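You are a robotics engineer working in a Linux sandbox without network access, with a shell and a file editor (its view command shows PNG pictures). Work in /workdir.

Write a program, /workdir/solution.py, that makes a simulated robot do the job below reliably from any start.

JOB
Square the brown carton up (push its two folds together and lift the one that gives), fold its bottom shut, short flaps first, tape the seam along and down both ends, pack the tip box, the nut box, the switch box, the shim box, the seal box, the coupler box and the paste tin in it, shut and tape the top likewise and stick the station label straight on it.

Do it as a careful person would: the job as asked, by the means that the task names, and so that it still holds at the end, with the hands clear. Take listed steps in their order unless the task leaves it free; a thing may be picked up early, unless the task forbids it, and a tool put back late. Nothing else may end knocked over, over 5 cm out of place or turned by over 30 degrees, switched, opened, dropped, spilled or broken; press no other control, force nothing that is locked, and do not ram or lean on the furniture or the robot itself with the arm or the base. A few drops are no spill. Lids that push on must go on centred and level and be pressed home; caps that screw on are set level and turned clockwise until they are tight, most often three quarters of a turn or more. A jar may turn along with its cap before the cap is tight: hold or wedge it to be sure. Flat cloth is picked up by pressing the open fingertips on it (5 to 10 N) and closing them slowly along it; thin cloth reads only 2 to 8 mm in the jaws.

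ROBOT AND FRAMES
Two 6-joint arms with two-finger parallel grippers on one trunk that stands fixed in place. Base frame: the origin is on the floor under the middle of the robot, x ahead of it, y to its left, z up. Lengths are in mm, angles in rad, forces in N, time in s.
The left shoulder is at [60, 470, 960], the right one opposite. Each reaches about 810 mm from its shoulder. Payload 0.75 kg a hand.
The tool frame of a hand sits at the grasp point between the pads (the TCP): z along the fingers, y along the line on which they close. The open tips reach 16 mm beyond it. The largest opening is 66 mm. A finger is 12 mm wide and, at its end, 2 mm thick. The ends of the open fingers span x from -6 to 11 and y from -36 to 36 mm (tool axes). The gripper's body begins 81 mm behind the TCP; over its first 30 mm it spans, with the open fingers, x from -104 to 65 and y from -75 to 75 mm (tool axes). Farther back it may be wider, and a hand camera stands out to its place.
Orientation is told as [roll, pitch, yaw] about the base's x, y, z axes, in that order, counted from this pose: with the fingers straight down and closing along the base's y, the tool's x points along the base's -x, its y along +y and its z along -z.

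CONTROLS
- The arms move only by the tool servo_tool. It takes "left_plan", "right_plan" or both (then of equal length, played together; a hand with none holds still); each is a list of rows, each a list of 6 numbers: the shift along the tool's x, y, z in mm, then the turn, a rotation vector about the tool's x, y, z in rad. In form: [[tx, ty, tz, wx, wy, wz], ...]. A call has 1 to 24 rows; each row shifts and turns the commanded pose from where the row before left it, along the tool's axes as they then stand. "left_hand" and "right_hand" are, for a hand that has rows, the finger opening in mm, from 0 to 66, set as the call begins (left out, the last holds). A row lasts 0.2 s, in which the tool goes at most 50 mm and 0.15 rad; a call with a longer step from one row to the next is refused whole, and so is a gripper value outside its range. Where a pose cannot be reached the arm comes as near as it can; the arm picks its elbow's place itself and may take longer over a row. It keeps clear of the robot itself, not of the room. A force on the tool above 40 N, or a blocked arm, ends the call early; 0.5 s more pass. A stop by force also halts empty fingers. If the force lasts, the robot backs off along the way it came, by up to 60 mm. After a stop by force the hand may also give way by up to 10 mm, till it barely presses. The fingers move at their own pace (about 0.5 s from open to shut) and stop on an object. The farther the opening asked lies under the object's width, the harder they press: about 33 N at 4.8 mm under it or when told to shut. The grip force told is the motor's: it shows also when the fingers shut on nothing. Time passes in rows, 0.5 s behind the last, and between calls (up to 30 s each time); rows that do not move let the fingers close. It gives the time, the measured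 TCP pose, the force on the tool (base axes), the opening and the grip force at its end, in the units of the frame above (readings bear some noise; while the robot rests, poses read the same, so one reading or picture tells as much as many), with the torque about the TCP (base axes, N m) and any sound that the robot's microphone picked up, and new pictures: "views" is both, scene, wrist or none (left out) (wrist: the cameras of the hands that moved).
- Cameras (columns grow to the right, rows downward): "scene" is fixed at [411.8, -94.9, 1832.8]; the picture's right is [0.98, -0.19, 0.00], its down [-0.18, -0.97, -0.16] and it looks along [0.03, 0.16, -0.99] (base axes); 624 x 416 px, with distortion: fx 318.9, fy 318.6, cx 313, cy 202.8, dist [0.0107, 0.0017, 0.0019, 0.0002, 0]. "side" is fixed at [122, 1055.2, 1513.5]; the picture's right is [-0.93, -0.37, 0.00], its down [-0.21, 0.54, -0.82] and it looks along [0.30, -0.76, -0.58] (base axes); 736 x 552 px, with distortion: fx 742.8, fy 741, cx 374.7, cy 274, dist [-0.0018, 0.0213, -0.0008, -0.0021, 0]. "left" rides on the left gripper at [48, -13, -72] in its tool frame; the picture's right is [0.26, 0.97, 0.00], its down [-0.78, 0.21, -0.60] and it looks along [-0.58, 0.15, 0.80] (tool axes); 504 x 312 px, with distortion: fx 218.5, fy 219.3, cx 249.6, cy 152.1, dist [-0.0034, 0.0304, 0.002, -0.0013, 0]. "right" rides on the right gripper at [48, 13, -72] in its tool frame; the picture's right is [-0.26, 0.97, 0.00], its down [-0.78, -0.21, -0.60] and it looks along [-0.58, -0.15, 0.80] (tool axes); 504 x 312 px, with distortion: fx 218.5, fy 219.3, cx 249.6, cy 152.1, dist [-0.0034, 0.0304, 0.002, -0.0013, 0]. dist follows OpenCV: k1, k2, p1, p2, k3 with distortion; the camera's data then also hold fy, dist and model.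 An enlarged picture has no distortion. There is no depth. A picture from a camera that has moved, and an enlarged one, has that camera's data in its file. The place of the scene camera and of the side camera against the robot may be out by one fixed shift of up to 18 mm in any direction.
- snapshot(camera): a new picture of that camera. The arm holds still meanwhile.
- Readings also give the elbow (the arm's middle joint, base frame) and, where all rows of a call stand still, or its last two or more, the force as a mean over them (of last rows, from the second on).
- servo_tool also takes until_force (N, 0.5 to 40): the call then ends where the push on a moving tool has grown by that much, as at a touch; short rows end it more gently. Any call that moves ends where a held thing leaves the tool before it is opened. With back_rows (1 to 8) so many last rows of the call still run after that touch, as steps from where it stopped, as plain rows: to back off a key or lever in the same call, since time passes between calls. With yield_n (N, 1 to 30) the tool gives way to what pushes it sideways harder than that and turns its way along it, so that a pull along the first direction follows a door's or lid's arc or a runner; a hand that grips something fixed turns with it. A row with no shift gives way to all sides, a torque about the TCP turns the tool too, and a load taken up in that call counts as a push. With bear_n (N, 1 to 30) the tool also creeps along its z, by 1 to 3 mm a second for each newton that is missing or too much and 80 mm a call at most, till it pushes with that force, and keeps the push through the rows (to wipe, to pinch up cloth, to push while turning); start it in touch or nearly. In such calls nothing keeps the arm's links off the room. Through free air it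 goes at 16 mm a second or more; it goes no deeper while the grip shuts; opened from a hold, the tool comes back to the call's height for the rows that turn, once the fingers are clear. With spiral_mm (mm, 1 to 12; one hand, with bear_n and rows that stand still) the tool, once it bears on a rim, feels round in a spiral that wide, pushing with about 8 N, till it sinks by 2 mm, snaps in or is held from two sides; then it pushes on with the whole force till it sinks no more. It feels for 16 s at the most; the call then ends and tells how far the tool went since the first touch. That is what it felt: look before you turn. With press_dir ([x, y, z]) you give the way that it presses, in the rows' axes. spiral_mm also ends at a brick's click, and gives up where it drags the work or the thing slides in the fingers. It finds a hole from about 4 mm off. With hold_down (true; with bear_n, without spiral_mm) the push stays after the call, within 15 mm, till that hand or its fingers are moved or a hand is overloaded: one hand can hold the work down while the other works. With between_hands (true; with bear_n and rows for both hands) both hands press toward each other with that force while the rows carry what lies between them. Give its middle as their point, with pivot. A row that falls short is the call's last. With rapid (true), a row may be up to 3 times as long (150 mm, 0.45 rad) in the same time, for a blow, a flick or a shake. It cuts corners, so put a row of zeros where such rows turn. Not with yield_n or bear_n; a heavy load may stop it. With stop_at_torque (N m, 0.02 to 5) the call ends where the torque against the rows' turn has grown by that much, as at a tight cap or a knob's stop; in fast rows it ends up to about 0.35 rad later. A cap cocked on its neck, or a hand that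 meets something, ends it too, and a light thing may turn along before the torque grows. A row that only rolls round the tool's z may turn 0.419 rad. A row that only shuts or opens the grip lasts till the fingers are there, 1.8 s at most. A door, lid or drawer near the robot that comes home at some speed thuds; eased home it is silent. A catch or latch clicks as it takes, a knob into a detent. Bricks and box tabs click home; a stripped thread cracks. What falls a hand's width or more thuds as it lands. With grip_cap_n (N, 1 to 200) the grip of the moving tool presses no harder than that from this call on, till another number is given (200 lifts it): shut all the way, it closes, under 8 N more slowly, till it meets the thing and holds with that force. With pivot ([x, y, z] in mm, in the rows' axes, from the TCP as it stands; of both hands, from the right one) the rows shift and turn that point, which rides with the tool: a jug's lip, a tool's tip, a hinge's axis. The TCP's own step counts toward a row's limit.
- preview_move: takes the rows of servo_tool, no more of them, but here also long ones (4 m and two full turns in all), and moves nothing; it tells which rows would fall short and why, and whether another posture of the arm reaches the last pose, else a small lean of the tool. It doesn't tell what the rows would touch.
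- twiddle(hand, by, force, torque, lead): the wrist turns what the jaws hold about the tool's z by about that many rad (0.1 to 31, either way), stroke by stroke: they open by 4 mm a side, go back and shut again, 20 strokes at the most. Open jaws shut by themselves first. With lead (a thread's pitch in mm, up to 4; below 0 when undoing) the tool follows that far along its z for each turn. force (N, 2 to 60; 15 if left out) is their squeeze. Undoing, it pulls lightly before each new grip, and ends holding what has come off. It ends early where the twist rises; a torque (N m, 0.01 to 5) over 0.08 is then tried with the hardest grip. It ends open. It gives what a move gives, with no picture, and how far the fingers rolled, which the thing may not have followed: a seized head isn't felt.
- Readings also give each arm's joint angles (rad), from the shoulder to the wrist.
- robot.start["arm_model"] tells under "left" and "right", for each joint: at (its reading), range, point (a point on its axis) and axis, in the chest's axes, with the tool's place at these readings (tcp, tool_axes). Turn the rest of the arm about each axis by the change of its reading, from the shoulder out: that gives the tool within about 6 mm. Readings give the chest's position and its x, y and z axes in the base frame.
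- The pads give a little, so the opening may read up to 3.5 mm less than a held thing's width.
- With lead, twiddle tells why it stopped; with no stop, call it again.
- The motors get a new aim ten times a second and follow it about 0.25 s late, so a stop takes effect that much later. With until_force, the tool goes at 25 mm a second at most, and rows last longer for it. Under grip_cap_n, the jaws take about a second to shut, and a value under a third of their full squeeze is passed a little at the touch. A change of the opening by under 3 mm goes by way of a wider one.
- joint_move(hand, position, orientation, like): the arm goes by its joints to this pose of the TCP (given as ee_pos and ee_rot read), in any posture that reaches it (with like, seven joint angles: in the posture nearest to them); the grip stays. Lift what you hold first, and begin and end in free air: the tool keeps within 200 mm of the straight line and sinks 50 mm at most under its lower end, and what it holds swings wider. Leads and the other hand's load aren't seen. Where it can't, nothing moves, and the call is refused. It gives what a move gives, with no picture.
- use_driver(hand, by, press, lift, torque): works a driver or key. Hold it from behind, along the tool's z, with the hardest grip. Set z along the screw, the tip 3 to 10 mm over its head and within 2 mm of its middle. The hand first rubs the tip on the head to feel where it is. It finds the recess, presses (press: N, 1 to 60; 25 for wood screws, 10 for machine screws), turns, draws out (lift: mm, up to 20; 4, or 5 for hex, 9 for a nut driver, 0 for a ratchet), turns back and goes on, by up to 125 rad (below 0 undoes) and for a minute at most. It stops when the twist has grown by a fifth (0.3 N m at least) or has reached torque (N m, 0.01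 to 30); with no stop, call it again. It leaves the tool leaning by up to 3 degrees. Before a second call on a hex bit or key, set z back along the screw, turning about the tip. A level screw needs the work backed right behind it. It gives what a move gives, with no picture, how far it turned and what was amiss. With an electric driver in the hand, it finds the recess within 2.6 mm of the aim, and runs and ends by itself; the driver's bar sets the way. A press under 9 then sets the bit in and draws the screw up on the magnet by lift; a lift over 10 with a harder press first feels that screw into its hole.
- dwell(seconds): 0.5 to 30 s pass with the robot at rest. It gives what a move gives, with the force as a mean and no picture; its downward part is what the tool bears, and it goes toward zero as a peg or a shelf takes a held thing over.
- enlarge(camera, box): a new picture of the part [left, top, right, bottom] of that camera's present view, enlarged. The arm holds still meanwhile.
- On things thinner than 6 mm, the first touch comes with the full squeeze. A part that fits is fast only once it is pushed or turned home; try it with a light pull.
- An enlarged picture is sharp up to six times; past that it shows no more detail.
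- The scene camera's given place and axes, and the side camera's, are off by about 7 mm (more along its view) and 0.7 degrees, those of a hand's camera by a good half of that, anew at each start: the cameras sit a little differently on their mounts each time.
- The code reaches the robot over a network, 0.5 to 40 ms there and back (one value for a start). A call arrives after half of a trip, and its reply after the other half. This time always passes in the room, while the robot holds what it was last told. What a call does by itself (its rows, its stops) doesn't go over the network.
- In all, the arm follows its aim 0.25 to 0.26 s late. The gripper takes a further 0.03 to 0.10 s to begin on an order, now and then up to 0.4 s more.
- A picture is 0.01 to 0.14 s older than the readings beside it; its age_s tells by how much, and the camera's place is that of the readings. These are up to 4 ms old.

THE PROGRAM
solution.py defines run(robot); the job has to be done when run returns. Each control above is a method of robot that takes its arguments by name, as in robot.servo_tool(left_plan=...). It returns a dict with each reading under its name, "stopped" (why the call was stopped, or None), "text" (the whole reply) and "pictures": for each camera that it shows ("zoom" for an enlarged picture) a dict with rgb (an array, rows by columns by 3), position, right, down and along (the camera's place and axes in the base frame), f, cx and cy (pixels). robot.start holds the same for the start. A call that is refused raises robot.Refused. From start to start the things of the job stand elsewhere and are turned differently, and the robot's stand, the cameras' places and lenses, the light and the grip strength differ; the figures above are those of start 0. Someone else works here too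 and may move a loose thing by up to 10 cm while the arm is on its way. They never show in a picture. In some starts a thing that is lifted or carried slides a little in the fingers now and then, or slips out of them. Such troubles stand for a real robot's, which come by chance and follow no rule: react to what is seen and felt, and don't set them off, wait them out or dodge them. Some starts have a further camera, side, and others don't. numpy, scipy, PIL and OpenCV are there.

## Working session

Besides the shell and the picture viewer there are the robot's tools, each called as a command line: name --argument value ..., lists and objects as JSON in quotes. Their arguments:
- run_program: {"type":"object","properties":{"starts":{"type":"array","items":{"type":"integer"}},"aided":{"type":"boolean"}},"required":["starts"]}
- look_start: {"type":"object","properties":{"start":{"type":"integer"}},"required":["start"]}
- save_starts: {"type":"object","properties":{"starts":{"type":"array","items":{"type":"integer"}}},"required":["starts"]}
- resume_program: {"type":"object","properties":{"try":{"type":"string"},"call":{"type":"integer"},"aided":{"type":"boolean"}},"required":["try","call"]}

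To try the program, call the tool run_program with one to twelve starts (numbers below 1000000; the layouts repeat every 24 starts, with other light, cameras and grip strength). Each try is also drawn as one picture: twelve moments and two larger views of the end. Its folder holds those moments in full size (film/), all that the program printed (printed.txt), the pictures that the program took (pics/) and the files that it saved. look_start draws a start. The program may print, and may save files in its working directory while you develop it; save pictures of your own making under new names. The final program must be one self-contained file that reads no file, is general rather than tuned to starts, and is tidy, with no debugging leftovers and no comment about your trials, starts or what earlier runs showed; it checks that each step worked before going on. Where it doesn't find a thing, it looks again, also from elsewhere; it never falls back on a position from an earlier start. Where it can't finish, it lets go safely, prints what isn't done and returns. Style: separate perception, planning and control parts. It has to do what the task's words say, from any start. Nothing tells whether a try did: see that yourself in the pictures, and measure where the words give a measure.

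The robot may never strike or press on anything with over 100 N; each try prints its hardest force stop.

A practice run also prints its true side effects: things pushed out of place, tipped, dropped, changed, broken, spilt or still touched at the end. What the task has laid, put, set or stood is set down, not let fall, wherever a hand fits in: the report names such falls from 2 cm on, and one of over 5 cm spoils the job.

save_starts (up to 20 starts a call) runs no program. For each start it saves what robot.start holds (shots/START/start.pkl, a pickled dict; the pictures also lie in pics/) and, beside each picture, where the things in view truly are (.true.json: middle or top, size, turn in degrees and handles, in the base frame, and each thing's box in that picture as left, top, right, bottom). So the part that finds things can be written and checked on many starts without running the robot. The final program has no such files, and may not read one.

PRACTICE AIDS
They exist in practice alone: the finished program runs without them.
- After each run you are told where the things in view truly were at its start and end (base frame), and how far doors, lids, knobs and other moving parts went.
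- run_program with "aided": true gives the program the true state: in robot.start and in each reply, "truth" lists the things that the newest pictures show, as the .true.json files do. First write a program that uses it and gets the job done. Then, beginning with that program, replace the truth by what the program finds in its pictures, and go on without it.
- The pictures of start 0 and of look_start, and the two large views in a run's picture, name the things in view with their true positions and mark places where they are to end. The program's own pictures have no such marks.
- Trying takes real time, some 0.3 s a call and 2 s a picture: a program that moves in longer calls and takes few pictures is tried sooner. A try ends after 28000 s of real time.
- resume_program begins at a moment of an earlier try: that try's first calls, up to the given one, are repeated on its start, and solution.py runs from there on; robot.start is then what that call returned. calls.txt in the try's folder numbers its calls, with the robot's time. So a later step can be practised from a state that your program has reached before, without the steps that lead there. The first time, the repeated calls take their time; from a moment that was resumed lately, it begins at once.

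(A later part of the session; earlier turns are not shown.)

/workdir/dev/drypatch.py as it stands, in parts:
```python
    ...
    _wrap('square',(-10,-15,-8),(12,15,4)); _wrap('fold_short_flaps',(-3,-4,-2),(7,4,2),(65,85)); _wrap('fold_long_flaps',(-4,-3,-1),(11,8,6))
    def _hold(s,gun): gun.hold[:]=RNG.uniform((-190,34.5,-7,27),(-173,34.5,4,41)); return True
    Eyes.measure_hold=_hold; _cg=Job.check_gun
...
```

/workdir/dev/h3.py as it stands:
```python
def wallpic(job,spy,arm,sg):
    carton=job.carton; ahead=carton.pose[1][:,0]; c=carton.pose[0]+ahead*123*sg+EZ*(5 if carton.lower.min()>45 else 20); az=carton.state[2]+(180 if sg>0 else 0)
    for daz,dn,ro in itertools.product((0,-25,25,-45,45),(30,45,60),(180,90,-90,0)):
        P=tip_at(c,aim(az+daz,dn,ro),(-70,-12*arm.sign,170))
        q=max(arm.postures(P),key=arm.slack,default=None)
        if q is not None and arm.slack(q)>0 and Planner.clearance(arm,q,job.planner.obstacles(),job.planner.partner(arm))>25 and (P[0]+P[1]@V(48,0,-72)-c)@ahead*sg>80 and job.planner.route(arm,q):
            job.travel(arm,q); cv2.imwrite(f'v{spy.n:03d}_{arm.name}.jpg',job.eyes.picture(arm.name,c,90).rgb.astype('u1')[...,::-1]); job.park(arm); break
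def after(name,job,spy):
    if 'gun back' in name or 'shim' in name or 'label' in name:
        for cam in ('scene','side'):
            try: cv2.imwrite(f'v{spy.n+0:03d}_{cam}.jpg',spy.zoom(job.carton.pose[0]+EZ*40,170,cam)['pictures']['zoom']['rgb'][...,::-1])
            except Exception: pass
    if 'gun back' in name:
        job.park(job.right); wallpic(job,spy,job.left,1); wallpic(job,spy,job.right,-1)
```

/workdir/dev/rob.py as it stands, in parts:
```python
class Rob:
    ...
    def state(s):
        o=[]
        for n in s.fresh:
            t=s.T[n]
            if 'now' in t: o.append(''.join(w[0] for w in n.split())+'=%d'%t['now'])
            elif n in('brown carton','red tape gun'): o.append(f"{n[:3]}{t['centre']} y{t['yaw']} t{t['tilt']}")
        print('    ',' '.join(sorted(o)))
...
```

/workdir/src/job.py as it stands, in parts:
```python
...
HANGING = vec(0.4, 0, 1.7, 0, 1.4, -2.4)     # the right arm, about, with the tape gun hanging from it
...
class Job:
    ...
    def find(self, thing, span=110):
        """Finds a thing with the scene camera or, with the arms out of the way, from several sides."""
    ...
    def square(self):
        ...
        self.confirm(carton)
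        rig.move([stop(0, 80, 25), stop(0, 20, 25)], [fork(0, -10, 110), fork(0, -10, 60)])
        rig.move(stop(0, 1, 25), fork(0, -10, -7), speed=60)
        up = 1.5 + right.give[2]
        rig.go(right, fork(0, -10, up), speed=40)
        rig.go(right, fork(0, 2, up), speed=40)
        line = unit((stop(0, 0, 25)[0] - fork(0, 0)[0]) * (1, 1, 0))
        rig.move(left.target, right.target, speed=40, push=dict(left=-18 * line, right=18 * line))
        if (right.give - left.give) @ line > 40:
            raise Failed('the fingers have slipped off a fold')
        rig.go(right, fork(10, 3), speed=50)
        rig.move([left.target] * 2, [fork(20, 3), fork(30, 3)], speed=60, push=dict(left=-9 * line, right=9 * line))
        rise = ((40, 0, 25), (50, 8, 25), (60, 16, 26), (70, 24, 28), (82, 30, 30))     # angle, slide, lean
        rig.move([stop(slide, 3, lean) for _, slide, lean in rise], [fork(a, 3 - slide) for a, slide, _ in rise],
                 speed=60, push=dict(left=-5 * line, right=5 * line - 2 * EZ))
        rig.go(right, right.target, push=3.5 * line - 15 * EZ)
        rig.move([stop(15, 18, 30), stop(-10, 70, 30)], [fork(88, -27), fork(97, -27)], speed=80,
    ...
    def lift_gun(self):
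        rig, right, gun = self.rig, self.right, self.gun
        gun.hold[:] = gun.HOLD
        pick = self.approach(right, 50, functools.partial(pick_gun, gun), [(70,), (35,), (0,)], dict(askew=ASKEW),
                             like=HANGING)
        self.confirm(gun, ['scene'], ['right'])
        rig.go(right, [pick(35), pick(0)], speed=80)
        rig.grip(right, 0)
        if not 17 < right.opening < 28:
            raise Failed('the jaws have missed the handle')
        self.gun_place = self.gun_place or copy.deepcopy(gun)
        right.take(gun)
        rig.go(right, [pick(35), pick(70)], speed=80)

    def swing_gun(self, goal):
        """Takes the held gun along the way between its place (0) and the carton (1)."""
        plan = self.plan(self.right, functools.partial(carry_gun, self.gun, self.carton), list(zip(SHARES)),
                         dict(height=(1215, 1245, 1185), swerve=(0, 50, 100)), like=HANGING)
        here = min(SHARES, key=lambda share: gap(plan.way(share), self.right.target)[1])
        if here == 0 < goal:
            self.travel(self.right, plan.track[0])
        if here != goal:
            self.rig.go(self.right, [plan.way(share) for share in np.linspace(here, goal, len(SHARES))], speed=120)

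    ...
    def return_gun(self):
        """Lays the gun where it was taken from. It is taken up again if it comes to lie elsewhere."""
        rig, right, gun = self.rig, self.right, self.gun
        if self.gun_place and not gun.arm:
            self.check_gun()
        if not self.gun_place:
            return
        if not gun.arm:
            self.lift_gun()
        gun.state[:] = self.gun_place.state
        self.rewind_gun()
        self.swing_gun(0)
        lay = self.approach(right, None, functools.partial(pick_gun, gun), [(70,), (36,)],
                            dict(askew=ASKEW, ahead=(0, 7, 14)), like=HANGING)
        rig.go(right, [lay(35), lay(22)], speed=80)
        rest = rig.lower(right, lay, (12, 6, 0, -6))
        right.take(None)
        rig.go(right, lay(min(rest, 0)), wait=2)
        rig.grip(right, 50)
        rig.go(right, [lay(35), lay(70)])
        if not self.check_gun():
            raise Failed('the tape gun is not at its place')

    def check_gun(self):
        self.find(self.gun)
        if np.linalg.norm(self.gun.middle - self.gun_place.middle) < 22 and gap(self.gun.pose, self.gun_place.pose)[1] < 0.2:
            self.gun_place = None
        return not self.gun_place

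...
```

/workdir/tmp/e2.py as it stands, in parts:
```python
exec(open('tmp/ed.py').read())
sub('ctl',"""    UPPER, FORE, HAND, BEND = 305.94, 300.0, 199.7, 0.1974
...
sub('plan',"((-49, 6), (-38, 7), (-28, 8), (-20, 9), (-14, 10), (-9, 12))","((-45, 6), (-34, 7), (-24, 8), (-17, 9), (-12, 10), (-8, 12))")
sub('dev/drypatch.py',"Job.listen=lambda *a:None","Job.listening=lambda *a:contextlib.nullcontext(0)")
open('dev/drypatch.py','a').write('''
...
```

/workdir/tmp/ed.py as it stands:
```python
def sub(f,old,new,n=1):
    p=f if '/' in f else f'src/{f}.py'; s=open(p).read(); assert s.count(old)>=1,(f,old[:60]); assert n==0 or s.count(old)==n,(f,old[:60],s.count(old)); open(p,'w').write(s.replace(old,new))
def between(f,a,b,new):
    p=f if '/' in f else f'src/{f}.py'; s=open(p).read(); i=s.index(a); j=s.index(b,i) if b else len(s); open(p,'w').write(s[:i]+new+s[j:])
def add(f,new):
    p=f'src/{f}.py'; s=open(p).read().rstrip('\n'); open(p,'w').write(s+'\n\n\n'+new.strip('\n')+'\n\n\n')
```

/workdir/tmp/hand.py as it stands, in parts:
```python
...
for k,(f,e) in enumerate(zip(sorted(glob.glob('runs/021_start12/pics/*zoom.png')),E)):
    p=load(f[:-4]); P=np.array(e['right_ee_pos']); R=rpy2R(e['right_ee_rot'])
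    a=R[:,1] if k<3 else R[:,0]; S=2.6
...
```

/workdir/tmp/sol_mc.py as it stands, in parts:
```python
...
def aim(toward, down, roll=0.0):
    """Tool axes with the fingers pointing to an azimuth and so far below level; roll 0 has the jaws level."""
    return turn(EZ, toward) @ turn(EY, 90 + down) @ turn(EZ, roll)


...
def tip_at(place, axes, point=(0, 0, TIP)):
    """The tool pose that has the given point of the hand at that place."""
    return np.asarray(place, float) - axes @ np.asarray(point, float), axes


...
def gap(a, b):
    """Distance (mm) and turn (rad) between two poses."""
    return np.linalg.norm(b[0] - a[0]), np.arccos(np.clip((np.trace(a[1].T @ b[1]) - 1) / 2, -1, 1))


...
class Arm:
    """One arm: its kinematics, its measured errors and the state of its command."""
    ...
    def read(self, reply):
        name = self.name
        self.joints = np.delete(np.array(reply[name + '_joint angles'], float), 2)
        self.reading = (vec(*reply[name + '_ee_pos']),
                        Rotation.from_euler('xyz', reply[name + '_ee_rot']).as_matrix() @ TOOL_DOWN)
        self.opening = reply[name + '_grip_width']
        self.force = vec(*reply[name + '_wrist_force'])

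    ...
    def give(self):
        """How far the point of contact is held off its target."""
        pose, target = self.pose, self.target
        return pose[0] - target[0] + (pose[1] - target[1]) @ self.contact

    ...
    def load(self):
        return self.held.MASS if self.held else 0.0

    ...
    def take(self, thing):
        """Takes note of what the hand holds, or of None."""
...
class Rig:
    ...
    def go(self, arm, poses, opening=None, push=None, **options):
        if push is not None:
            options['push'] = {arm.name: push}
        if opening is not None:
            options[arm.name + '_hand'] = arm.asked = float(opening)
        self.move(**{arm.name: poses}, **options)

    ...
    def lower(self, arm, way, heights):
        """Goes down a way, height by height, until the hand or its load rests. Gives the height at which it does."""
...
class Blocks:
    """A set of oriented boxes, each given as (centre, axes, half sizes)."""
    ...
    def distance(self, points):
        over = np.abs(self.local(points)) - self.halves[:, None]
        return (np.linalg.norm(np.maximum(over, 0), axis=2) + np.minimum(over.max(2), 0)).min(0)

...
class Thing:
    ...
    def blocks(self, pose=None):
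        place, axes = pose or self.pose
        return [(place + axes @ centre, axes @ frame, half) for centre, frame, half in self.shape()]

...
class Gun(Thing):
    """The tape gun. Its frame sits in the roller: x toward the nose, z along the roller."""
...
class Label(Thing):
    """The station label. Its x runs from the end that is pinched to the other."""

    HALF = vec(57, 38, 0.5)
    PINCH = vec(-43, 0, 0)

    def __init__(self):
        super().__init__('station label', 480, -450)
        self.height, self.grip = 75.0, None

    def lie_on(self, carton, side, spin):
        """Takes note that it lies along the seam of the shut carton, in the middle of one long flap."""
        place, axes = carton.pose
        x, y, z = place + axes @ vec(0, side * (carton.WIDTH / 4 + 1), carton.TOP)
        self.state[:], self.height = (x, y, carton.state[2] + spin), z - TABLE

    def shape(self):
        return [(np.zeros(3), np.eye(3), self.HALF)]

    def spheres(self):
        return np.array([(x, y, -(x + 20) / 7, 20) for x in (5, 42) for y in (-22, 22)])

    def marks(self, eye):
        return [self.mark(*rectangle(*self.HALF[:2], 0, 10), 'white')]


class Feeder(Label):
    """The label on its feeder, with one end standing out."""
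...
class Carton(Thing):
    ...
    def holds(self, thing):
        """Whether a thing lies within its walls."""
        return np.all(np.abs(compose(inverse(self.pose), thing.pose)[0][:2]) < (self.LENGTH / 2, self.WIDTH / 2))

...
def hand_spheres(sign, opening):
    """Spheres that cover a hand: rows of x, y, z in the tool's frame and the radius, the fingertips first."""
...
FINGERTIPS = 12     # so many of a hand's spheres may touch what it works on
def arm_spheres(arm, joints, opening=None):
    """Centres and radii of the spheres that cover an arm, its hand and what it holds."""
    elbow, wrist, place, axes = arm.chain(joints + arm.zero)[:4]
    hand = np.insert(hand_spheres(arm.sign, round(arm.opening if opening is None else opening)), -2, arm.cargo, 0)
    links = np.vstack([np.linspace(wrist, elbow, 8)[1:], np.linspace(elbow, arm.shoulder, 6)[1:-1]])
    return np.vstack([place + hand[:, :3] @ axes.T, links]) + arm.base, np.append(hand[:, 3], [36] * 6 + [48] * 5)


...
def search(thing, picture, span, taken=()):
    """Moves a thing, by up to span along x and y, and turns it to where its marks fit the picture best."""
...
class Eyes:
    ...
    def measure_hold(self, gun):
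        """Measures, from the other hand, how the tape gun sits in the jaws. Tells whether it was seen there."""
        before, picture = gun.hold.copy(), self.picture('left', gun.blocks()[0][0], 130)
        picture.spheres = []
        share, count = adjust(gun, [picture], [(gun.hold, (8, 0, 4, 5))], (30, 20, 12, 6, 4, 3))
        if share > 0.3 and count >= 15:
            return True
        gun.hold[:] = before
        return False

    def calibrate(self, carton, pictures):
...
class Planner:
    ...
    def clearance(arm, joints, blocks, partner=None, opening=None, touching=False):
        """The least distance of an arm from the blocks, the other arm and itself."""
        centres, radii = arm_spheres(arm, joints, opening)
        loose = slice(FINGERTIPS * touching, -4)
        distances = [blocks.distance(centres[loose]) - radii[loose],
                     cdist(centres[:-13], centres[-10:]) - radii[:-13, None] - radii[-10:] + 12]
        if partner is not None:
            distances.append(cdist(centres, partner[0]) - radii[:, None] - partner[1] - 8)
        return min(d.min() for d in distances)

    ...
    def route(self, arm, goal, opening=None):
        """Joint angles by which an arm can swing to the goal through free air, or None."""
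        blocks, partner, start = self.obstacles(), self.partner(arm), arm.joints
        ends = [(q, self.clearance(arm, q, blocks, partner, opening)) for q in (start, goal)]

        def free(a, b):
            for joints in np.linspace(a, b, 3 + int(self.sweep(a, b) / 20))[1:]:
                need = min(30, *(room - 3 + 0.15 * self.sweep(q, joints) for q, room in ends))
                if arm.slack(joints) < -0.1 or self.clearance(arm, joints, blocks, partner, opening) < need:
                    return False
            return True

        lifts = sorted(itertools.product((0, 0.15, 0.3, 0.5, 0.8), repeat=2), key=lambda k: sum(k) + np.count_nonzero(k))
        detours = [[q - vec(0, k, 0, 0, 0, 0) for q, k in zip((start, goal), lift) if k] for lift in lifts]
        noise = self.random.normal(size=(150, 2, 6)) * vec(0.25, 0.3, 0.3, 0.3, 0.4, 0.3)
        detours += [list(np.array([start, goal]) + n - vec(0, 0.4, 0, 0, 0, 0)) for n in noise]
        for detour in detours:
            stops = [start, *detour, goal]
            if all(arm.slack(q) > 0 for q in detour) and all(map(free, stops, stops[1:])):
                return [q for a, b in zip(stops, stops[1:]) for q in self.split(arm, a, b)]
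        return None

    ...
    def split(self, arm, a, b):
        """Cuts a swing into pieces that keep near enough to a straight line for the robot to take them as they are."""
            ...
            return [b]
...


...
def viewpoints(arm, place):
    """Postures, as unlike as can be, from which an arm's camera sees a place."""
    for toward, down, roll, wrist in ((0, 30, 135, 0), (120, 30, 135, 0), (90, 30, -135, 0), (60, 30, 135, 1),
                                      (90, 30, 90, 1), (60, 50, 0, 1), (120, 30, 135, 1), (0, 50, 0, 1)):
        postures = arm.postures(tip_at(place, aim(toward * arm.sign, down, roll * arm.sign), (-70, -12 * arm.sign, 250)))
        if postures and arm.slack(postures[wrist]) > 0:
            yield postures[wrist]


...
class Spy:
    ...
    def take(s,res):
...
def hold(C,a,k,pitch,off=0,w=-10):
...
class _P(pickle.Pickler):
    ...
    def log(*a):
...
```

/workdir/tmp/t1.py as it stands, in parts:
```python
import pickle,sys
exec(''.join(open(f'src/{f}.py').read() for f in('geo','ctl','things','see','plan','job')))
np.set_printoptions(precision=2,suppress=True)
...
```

```bash
cd /workdir && cat > tmp/t2.py <<'E'
import pickle,sys,re
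exec(''.join(open(f'src/{f}.py').read() for f in('geo','ctl','things','see','plan','job')))
np.set_printoptions(precision=0,suppress=True)
for d in sys.argv[1:]:
    L=pickle.load(open(f'runs/{d}/log.pkl','rb')); txt=open(f'runs/{d}/dev.txt').read()
    S=[(int(a),int(b)) for a,b in re.findall(r'\[(\d+) \d+s\] STEP (\d+)',txt)]; st=lambda i:[b for a,b in S if a<=i][-1]
    R=Arm('right'); m=re.search(r'cal right \[(.*?)\] \[(.*?)\]',txt); R.zero=np.radians(np.array(m[1].split(),float)); R.base=np.array(m[2].split(),float)
    F=Feeder(); F.state[:]=np.array(re.findall(r'see station label True \S+ \d+ \[(.*?)\]',txt)[1].split(),float); B=Blocks(F.blocks()); q0=None; g=Gun(); lab=None
    for i,r in enumerate(L):
        for t in r.get('truth',[]):
            if t['name']=='station label':
                if lab is not None and np.linalg.norm(np.subtract(t['centre'],lab[1]))>2 and st(i)<24: print('  label moved',lab[0],i,np.subtract(t['centre'],lab[1]))
                lab=i,t['centre']
        if 'right_ee_pos' not in r: continue
        R.read(r); R.take(g if 17<R.opening<28 else None)
        if q0 is not None and st(i)<24:
            best=min(((B.distance(c)-rr).min(),(B.distance(c)-rr).argmin(),k) for k,q in enumerate(np.linspace(q0,R.joints,11)) for c,rr in [arm_spheres(R,q)])
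            if best[0]<22: print(d,i,'step',st(i),'%.0f sph %d k %d'%best,'g',R.opening,R.tip,R.force)
        q0=R.joints
E
python3 tmp/t2.py 063_start58 062_start13
```

```text
063_start58 198 step 6 9 sph 34 k 9 g 49.3 [ 360. -333.  767.] [-14.   1.  21.]
063_start58 199 step 6 11 sph 34 k 0 g 22.4 [ 360. -332.  767.] [-15.  -1.  23.]
063_start58 200 step 6 9 sph 34 k 1 g 21.8 [ 380. -333.  834.] [ -2.   1. -13.]
063_start58 248 step 8 14 sph 55 k 10 g 22.1 [ 373. -336.  998.] [ 8.  5. -3.]
063_start58 249 step 8 14 sph 55 k 0 g 22.1 [ 273. -355.  999.] [ 6.  4. -1.]
063_start58 250 step 8 18 sph 55 k 0 g 22.1 [ 266. -359. 1028.] [ 4.  3. -2.]
063_start58 252 step 8 7 sph 34 k 10 g 21.8 [ 367. -334.  791.] [-2. -1.  4.]
063_start58 253 step 8 -3 sph 34 k 10 g 21.8 [ 367. -335.  781.] [-3. -2.  4.]
063_start58 254 step 8 -8 sph 34 k 10 g 21.8 [ 367. -335.  776.] [-2. -0.  4.]
063_start58 255 step 8 -11 sph 34 k 10 g 21.8 [ 368. -334.  774.] [-10.  -1.  18.]
063_start58 256 step 8 -11 sph 34 k 10 g 21.8 [ 368. -334.  773.] [-6. -3. 18.]
063_start58 257 step 8 -11 sph 34 k 0 g 49.6 [ 368. -335.  774.] [ 1. -0.  3.]
063_start58 258 step 8 -10 sph 34 k 0 g 49.6 [ 384. -333.  840.] [-1. -1. -7.]
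063_start58 540 step 21 -6 sph 34 k 9 g 50.7 [ 379. -329.  765.] [-2. -0.  6.]
063_start58 541 step 21 -2 sph 34 k 0 g 22.1 [ 379. -328.  765.] [-2. -2.  6.]
063_start58 542 step 21 -6 sph 34 k 1 g 21.8 [ 397. -326.  834.] [ -2.   0. -13.]
  label moved 542 543 [-8. -7.  1.]
063_start58 589 step 23 10 sph 55 k 10 g 22.4 [ 378. -359.  999.] [10.  4. -3.]
063_start58 590 step 23 10 sph 55 k 10 g 22.4 [ 299. -384.  997.] [ 8.  2. -2.]
063_start58 591 step 23 10 sph 55 k 0 g 22.4 [ 291. -387. 1027.] [ 5.  2. -0.]
063_start58 593 step 23 4 sph 34 k 10 g 22.4 [ 376. -333.  787.] [-3. -2.  3.]
063_start58 594 step 23 -4 sph 34 k 10 g 22.1 [ 377. -334.  780.] [-3. -3.  5.]
063_start58 595 step 23 -12 sph 34 k 8 g 21.8 [ 377. -331.  769.] [-3.  0.  9.]
063_start58 596 step 23 -11 sph 34 k 10 g 49.6 [ 377. -332.  769.] [1. 0. 2.]
063_start58 597 step 23 -11 sph 34 k 0 g 49.6 [ 392. -329.  836.] [-2.  0. -7.]
  label moved 192 193 [-13. -14.   0.]
062_start13 194 step 6 -4 sph 55 k 10 g 21.7 [ 302. -371.  993.] [-5. -2. -7.]
062_start13 195 step 6 -4 sph 55 k 0 g 21.7 [ 408. -321. 1000.] [-8. -3. -6.]
062_start13 196 step 6 5 sph 55 k 0 g 21.7 [ 552. -140. 1062.] [-10.  -6.  -8.]
062_start13 241 step 8 12 sph 55 k 10 g 22.0 [ 391. -316.  999.] [ 9.  5. -2.]
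062_start13 242 step 8 12 sph 55 k 0 g 22.0 [ 310. -330. 1000.] [ 7.  3. -3.]
062_start13 243 step 8 14 sph 55 k 0 g 22.0 [ 302. -334. 1033.] [ 6.  3. -3.]
062_start13 545 step 21 -3 sph 55 k 10 g 21.7 [ 302. -370.  994.] [-4. -2. -5.]
062_start13 546 step 21 -3 sph 55 k 0 g 21.7 [ 388. -328.  998.] [-6. -4. -6.]
062_start13 547 step 21 2 sph 55 k 0 g 21.7 [ 538. -152.  979.] [-9. -5. -4.]
062_start13 590 step 23 9 sph 55 k 10 g 22.2 [ 376. -314.  998.] [ 9.  4. -2.]
062_start13 591 step 23 9 sph 55 k 0 g 22.2 [ 309. -326.  998.] [ 6.  4. -3.]
062_start13 592 step 23 14 sph 55 k 0 g 22.2 [ 302. -330. 1032.] [ 5.  3. -4.]
```

```bash
cd /workdir && python3 - <<'E'
exec(open('tmp/ed.py').read())
sub('job',"@ line > 40:","@ line > 30:")
sub('things','''    """Centres and radii of the spheres that cover an arm, its hand and what it holds."""''','''    """Centres and radii of the spheres that cover what an arm holds, its hand and its links."""''')
sub('things',"hand = np.insert(hand_spheres(arm.sign, round(arm.opening if opening is None else opening)), -2, arm.cargo, 0)","hand = np.vstack([arm.cargo, hand_spheres(arm.sign, round(arm.opening if opening is None else opening))])")
sub('plan','''        """The least distance of an arm from the blocks, the other arm and itself."""''','''        """The least distance of an arm from the blocks, the other arm and itself.

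        With touching, the fingertips and what they hold may meet the blocks.
        """''')
sub('plan',"slice(FINGERTIPS * touching, -4)","slice((len(arm.cargo) + FINGERTIPS) * touching, -4)")
sub('job',"dict(height=(1215, 1245, 1185), swerve=(0, 50, 100)), like=HANGING)","dict(height=(1240, 1215, 1265), swerve=(0, 50, 100)), like=HANGING, touching=False)")
sub('job',"[(70,), (36,)],","[(70,), (35,), (0,)],")
sub('job',"""        rig.go(right, [lay(35), lay(22)], speed=80)
        rest = rig.lower(right, lay, (12, 6, 0, -6))""","""        rig.go(right, [lay(35), lay(22)], speed=60)
        rest = rig.lower(right, lay, (12, 6, 0, -6))""")
sub('see','''        """Measures, from the other hand, how the tape gun sits in the jaws. Tells whether it was seen there."""''','''        """Measures, from the other hand, how the tape gun sits in the jaws."""''')
sub('see','''        if share > 0.3 and count >= 15:
            return True
        gun.hold[:] = before
        return False
''','''        if share < 0.3 or count < 15:
            gun.hold[:] = before
        gun.arm.take(gun)
''')
sub('job',"""        if np.linalg.norm(self.gun.middle - self.gun_place.middle) < 22 and gap(self.gun.pose, self.gun_place.pose)[1] < 0.2:
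""","""        if np.linalg.norm(gun.middle - place.middle) < 22 and gap(gun.pose, place.pose)[1] < 0.2:
""")
sub('job',"""    def check_gun(self):
        self.find(self.gun)
""","""    def check_gun(self):
        \"\"\"Tells whether the gun is seen to lie where it was taken from.\"\"\"
        gun, place = self.gun, self.gun_place
        self.find(gun)
""")
sub('plan',"""        lifts = sorted(itertools.product((0, 0.15, 0.3, 0.5, 0.8), repeat=2), key=lambda k: sum(k) + np.count_nonzero(k))
""","""        lifts = sorted(itertools.product((0, 0.15, 0.3, 0.5, 0.8), repeat=2),
                       key=lambda lift: sum(lift) + np.count_nonzero(lift))
""")
sub('plan',"""        postures = arm.postures(tip_at(place, aim(toward * arm.sign, down, roll * arm.sign), (-70, -12 * arm.sign, 250)))
""","""        hand = aim(toward * arm.sign, down, roll * arm.sign)
        postures = arm.postures(tip_at(place, hand, (-70, -12 * arm.sign, 250)))
""")
sub('dev/drypatch.py',"(-173,34.5,4,41)); return True","(-173,34.5,4,41)); gun.arm.take(gun)")
E
./mk; ./dryall 2>&1 | sed -E 's/carry [^;]*; //g'
```

```text
0: FAIL 1 squaring the carton up Failed('the fingers have slipped off a fold') line ['square:1677'] call 57
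1: pair DRAG carton [ 0. 12.  0.]; FAIL 1 squaring the carton up Failed('the fingers have slipped off a fold') line ['square:1677'] call 63
2: pair DRAG carton [-25.   0.   0.]; FAIL 1 squaring the carton up Failed('the fingers have slipped off a fold') line ['square:1677'] call 64
3: FAIL 1 squaring the carton up Failed('the fingers have slipped off a fold') line ['square:1677'] call 58
4: FAIL 1 squaring the carton up Failed('the fingers have slipped off a fold') line ['square:1677'] call 58
5: pair DRAG carton [ 0.  0. -6.]; FAIL 1 squaring the carton up Failed('the fingers have slipped off a fold') line ['square:1677'] call 65
6: FAIL 1 squaring the carton up Failed('the fingers have slipped off a fold') line ['square:1677'] call 58
7: FAIL 1 squaring the carton up Failed('the fingers have slipped off a fold') line ['square:1677'] call 56
8: FAIL 1 squaring the carton up Failed('the fingers have slipped off a fold') line ['square:1677'] call 59
9: FAIL 1 squaring the carton up Failed('the fingers have slipped off a fold') line ['square:1677'] call 58
10: pair DRAG carton [  0. -12.   0.]; FAIL 1 squaring the carton up Failed('the fingers have slipped off a fold') line ['square:1677'] call 64
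11: FAIL 1 squaring the carton up Failed('the fingers have slipped off a fold') line ['square:1677'] call 57
13: FAIL 1 squaring the carton up Failed('the fingers have slipped off a fold') line ['square:1677'] call 58
```

```bash
cd /workdir && cat >> dev/drypatch.py <<'E'
_gv=Arm.give.fget; Arm.give=property(lambda s:_gv(s)*(0,0,1))
E
./dryall 2>&1 | sed -E 's/carry [^;]*; //g'
```

```text
0: pair 0.94 [20, 90, 180, 1, 42]; OK t=888 real=27
1: pair DRAG carton [ 0. 12.  0.]; 19 l0.39 touch_wall; pair 0.67 [-35, -90, 0, 1, 42]; OK t=903 real=31
2: pair DRAG carton [-25.   0.   0.]; 19 l0.28 touch_wall; 19 r0.36 touch_wall; pair 0.97 [0, 90, 180, 1, 35]; OK t=903 real=34
3: pair 0.90 [-20, 90, 0, 1, 42]; OK t=882 real=31
4: 14 l0.36 pick_good; 14 l0.36 pick_good; 19 r0.39 touch_wall; pair 0.97 [0, 90, 180, 1, 35]; OK t=876 real=36
5: pair DRAG carton [ 0.  0. -6.]; 19 l0.39 touch_wall; pair 0.41 [-50, 90, 0, 1, 42]; OK t=908 real=33
6: pair 0.41 [-50, 90, 0, 1, 42]; OK t=898 real=44
7: 19 l0.39 touch_wall; pair 0.67 [-35, -90, 0, 1, 42]; OK t=879 real=38
8: 19 l0.39 touch_wall; pair 0.98 [0, 90, 180, 1, 35]; OK t=871 real=37
9: pair 0.94 [20, 90, 180, 1, 42]; OK t=897 real=44
10: pair DRAG carton [  0. -12.   0.]; 13 l0.39 pick_good; 13 l0.39 pick_good; 15 l-0.19 pick_good; 15 l-0.19 pick_good; pair DRAG seal box [-30.   0.   0.]; 19 l0.39 touch_wall; pair 0.67 [-35, -90, 0, 1, 42]; OK t=901 real=38
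11: 19 r0.33 touch_wall; pair 0.96 [0, 90, 180, 1, 35]; OK t=882 real=29
13: 19 l0.39 touch_wall; pair 0.90 [-20, 90, 0, 1, 42]; OK t=905 real=40
```

```bash
cd /workdir && ./mk retry h3.py && rm -rf tmp/src_067 && cp -r src tmp/src_067 && df -h . | tail -1
```

```text
/dev/vda        252G  4.7G   77G   6% /
```

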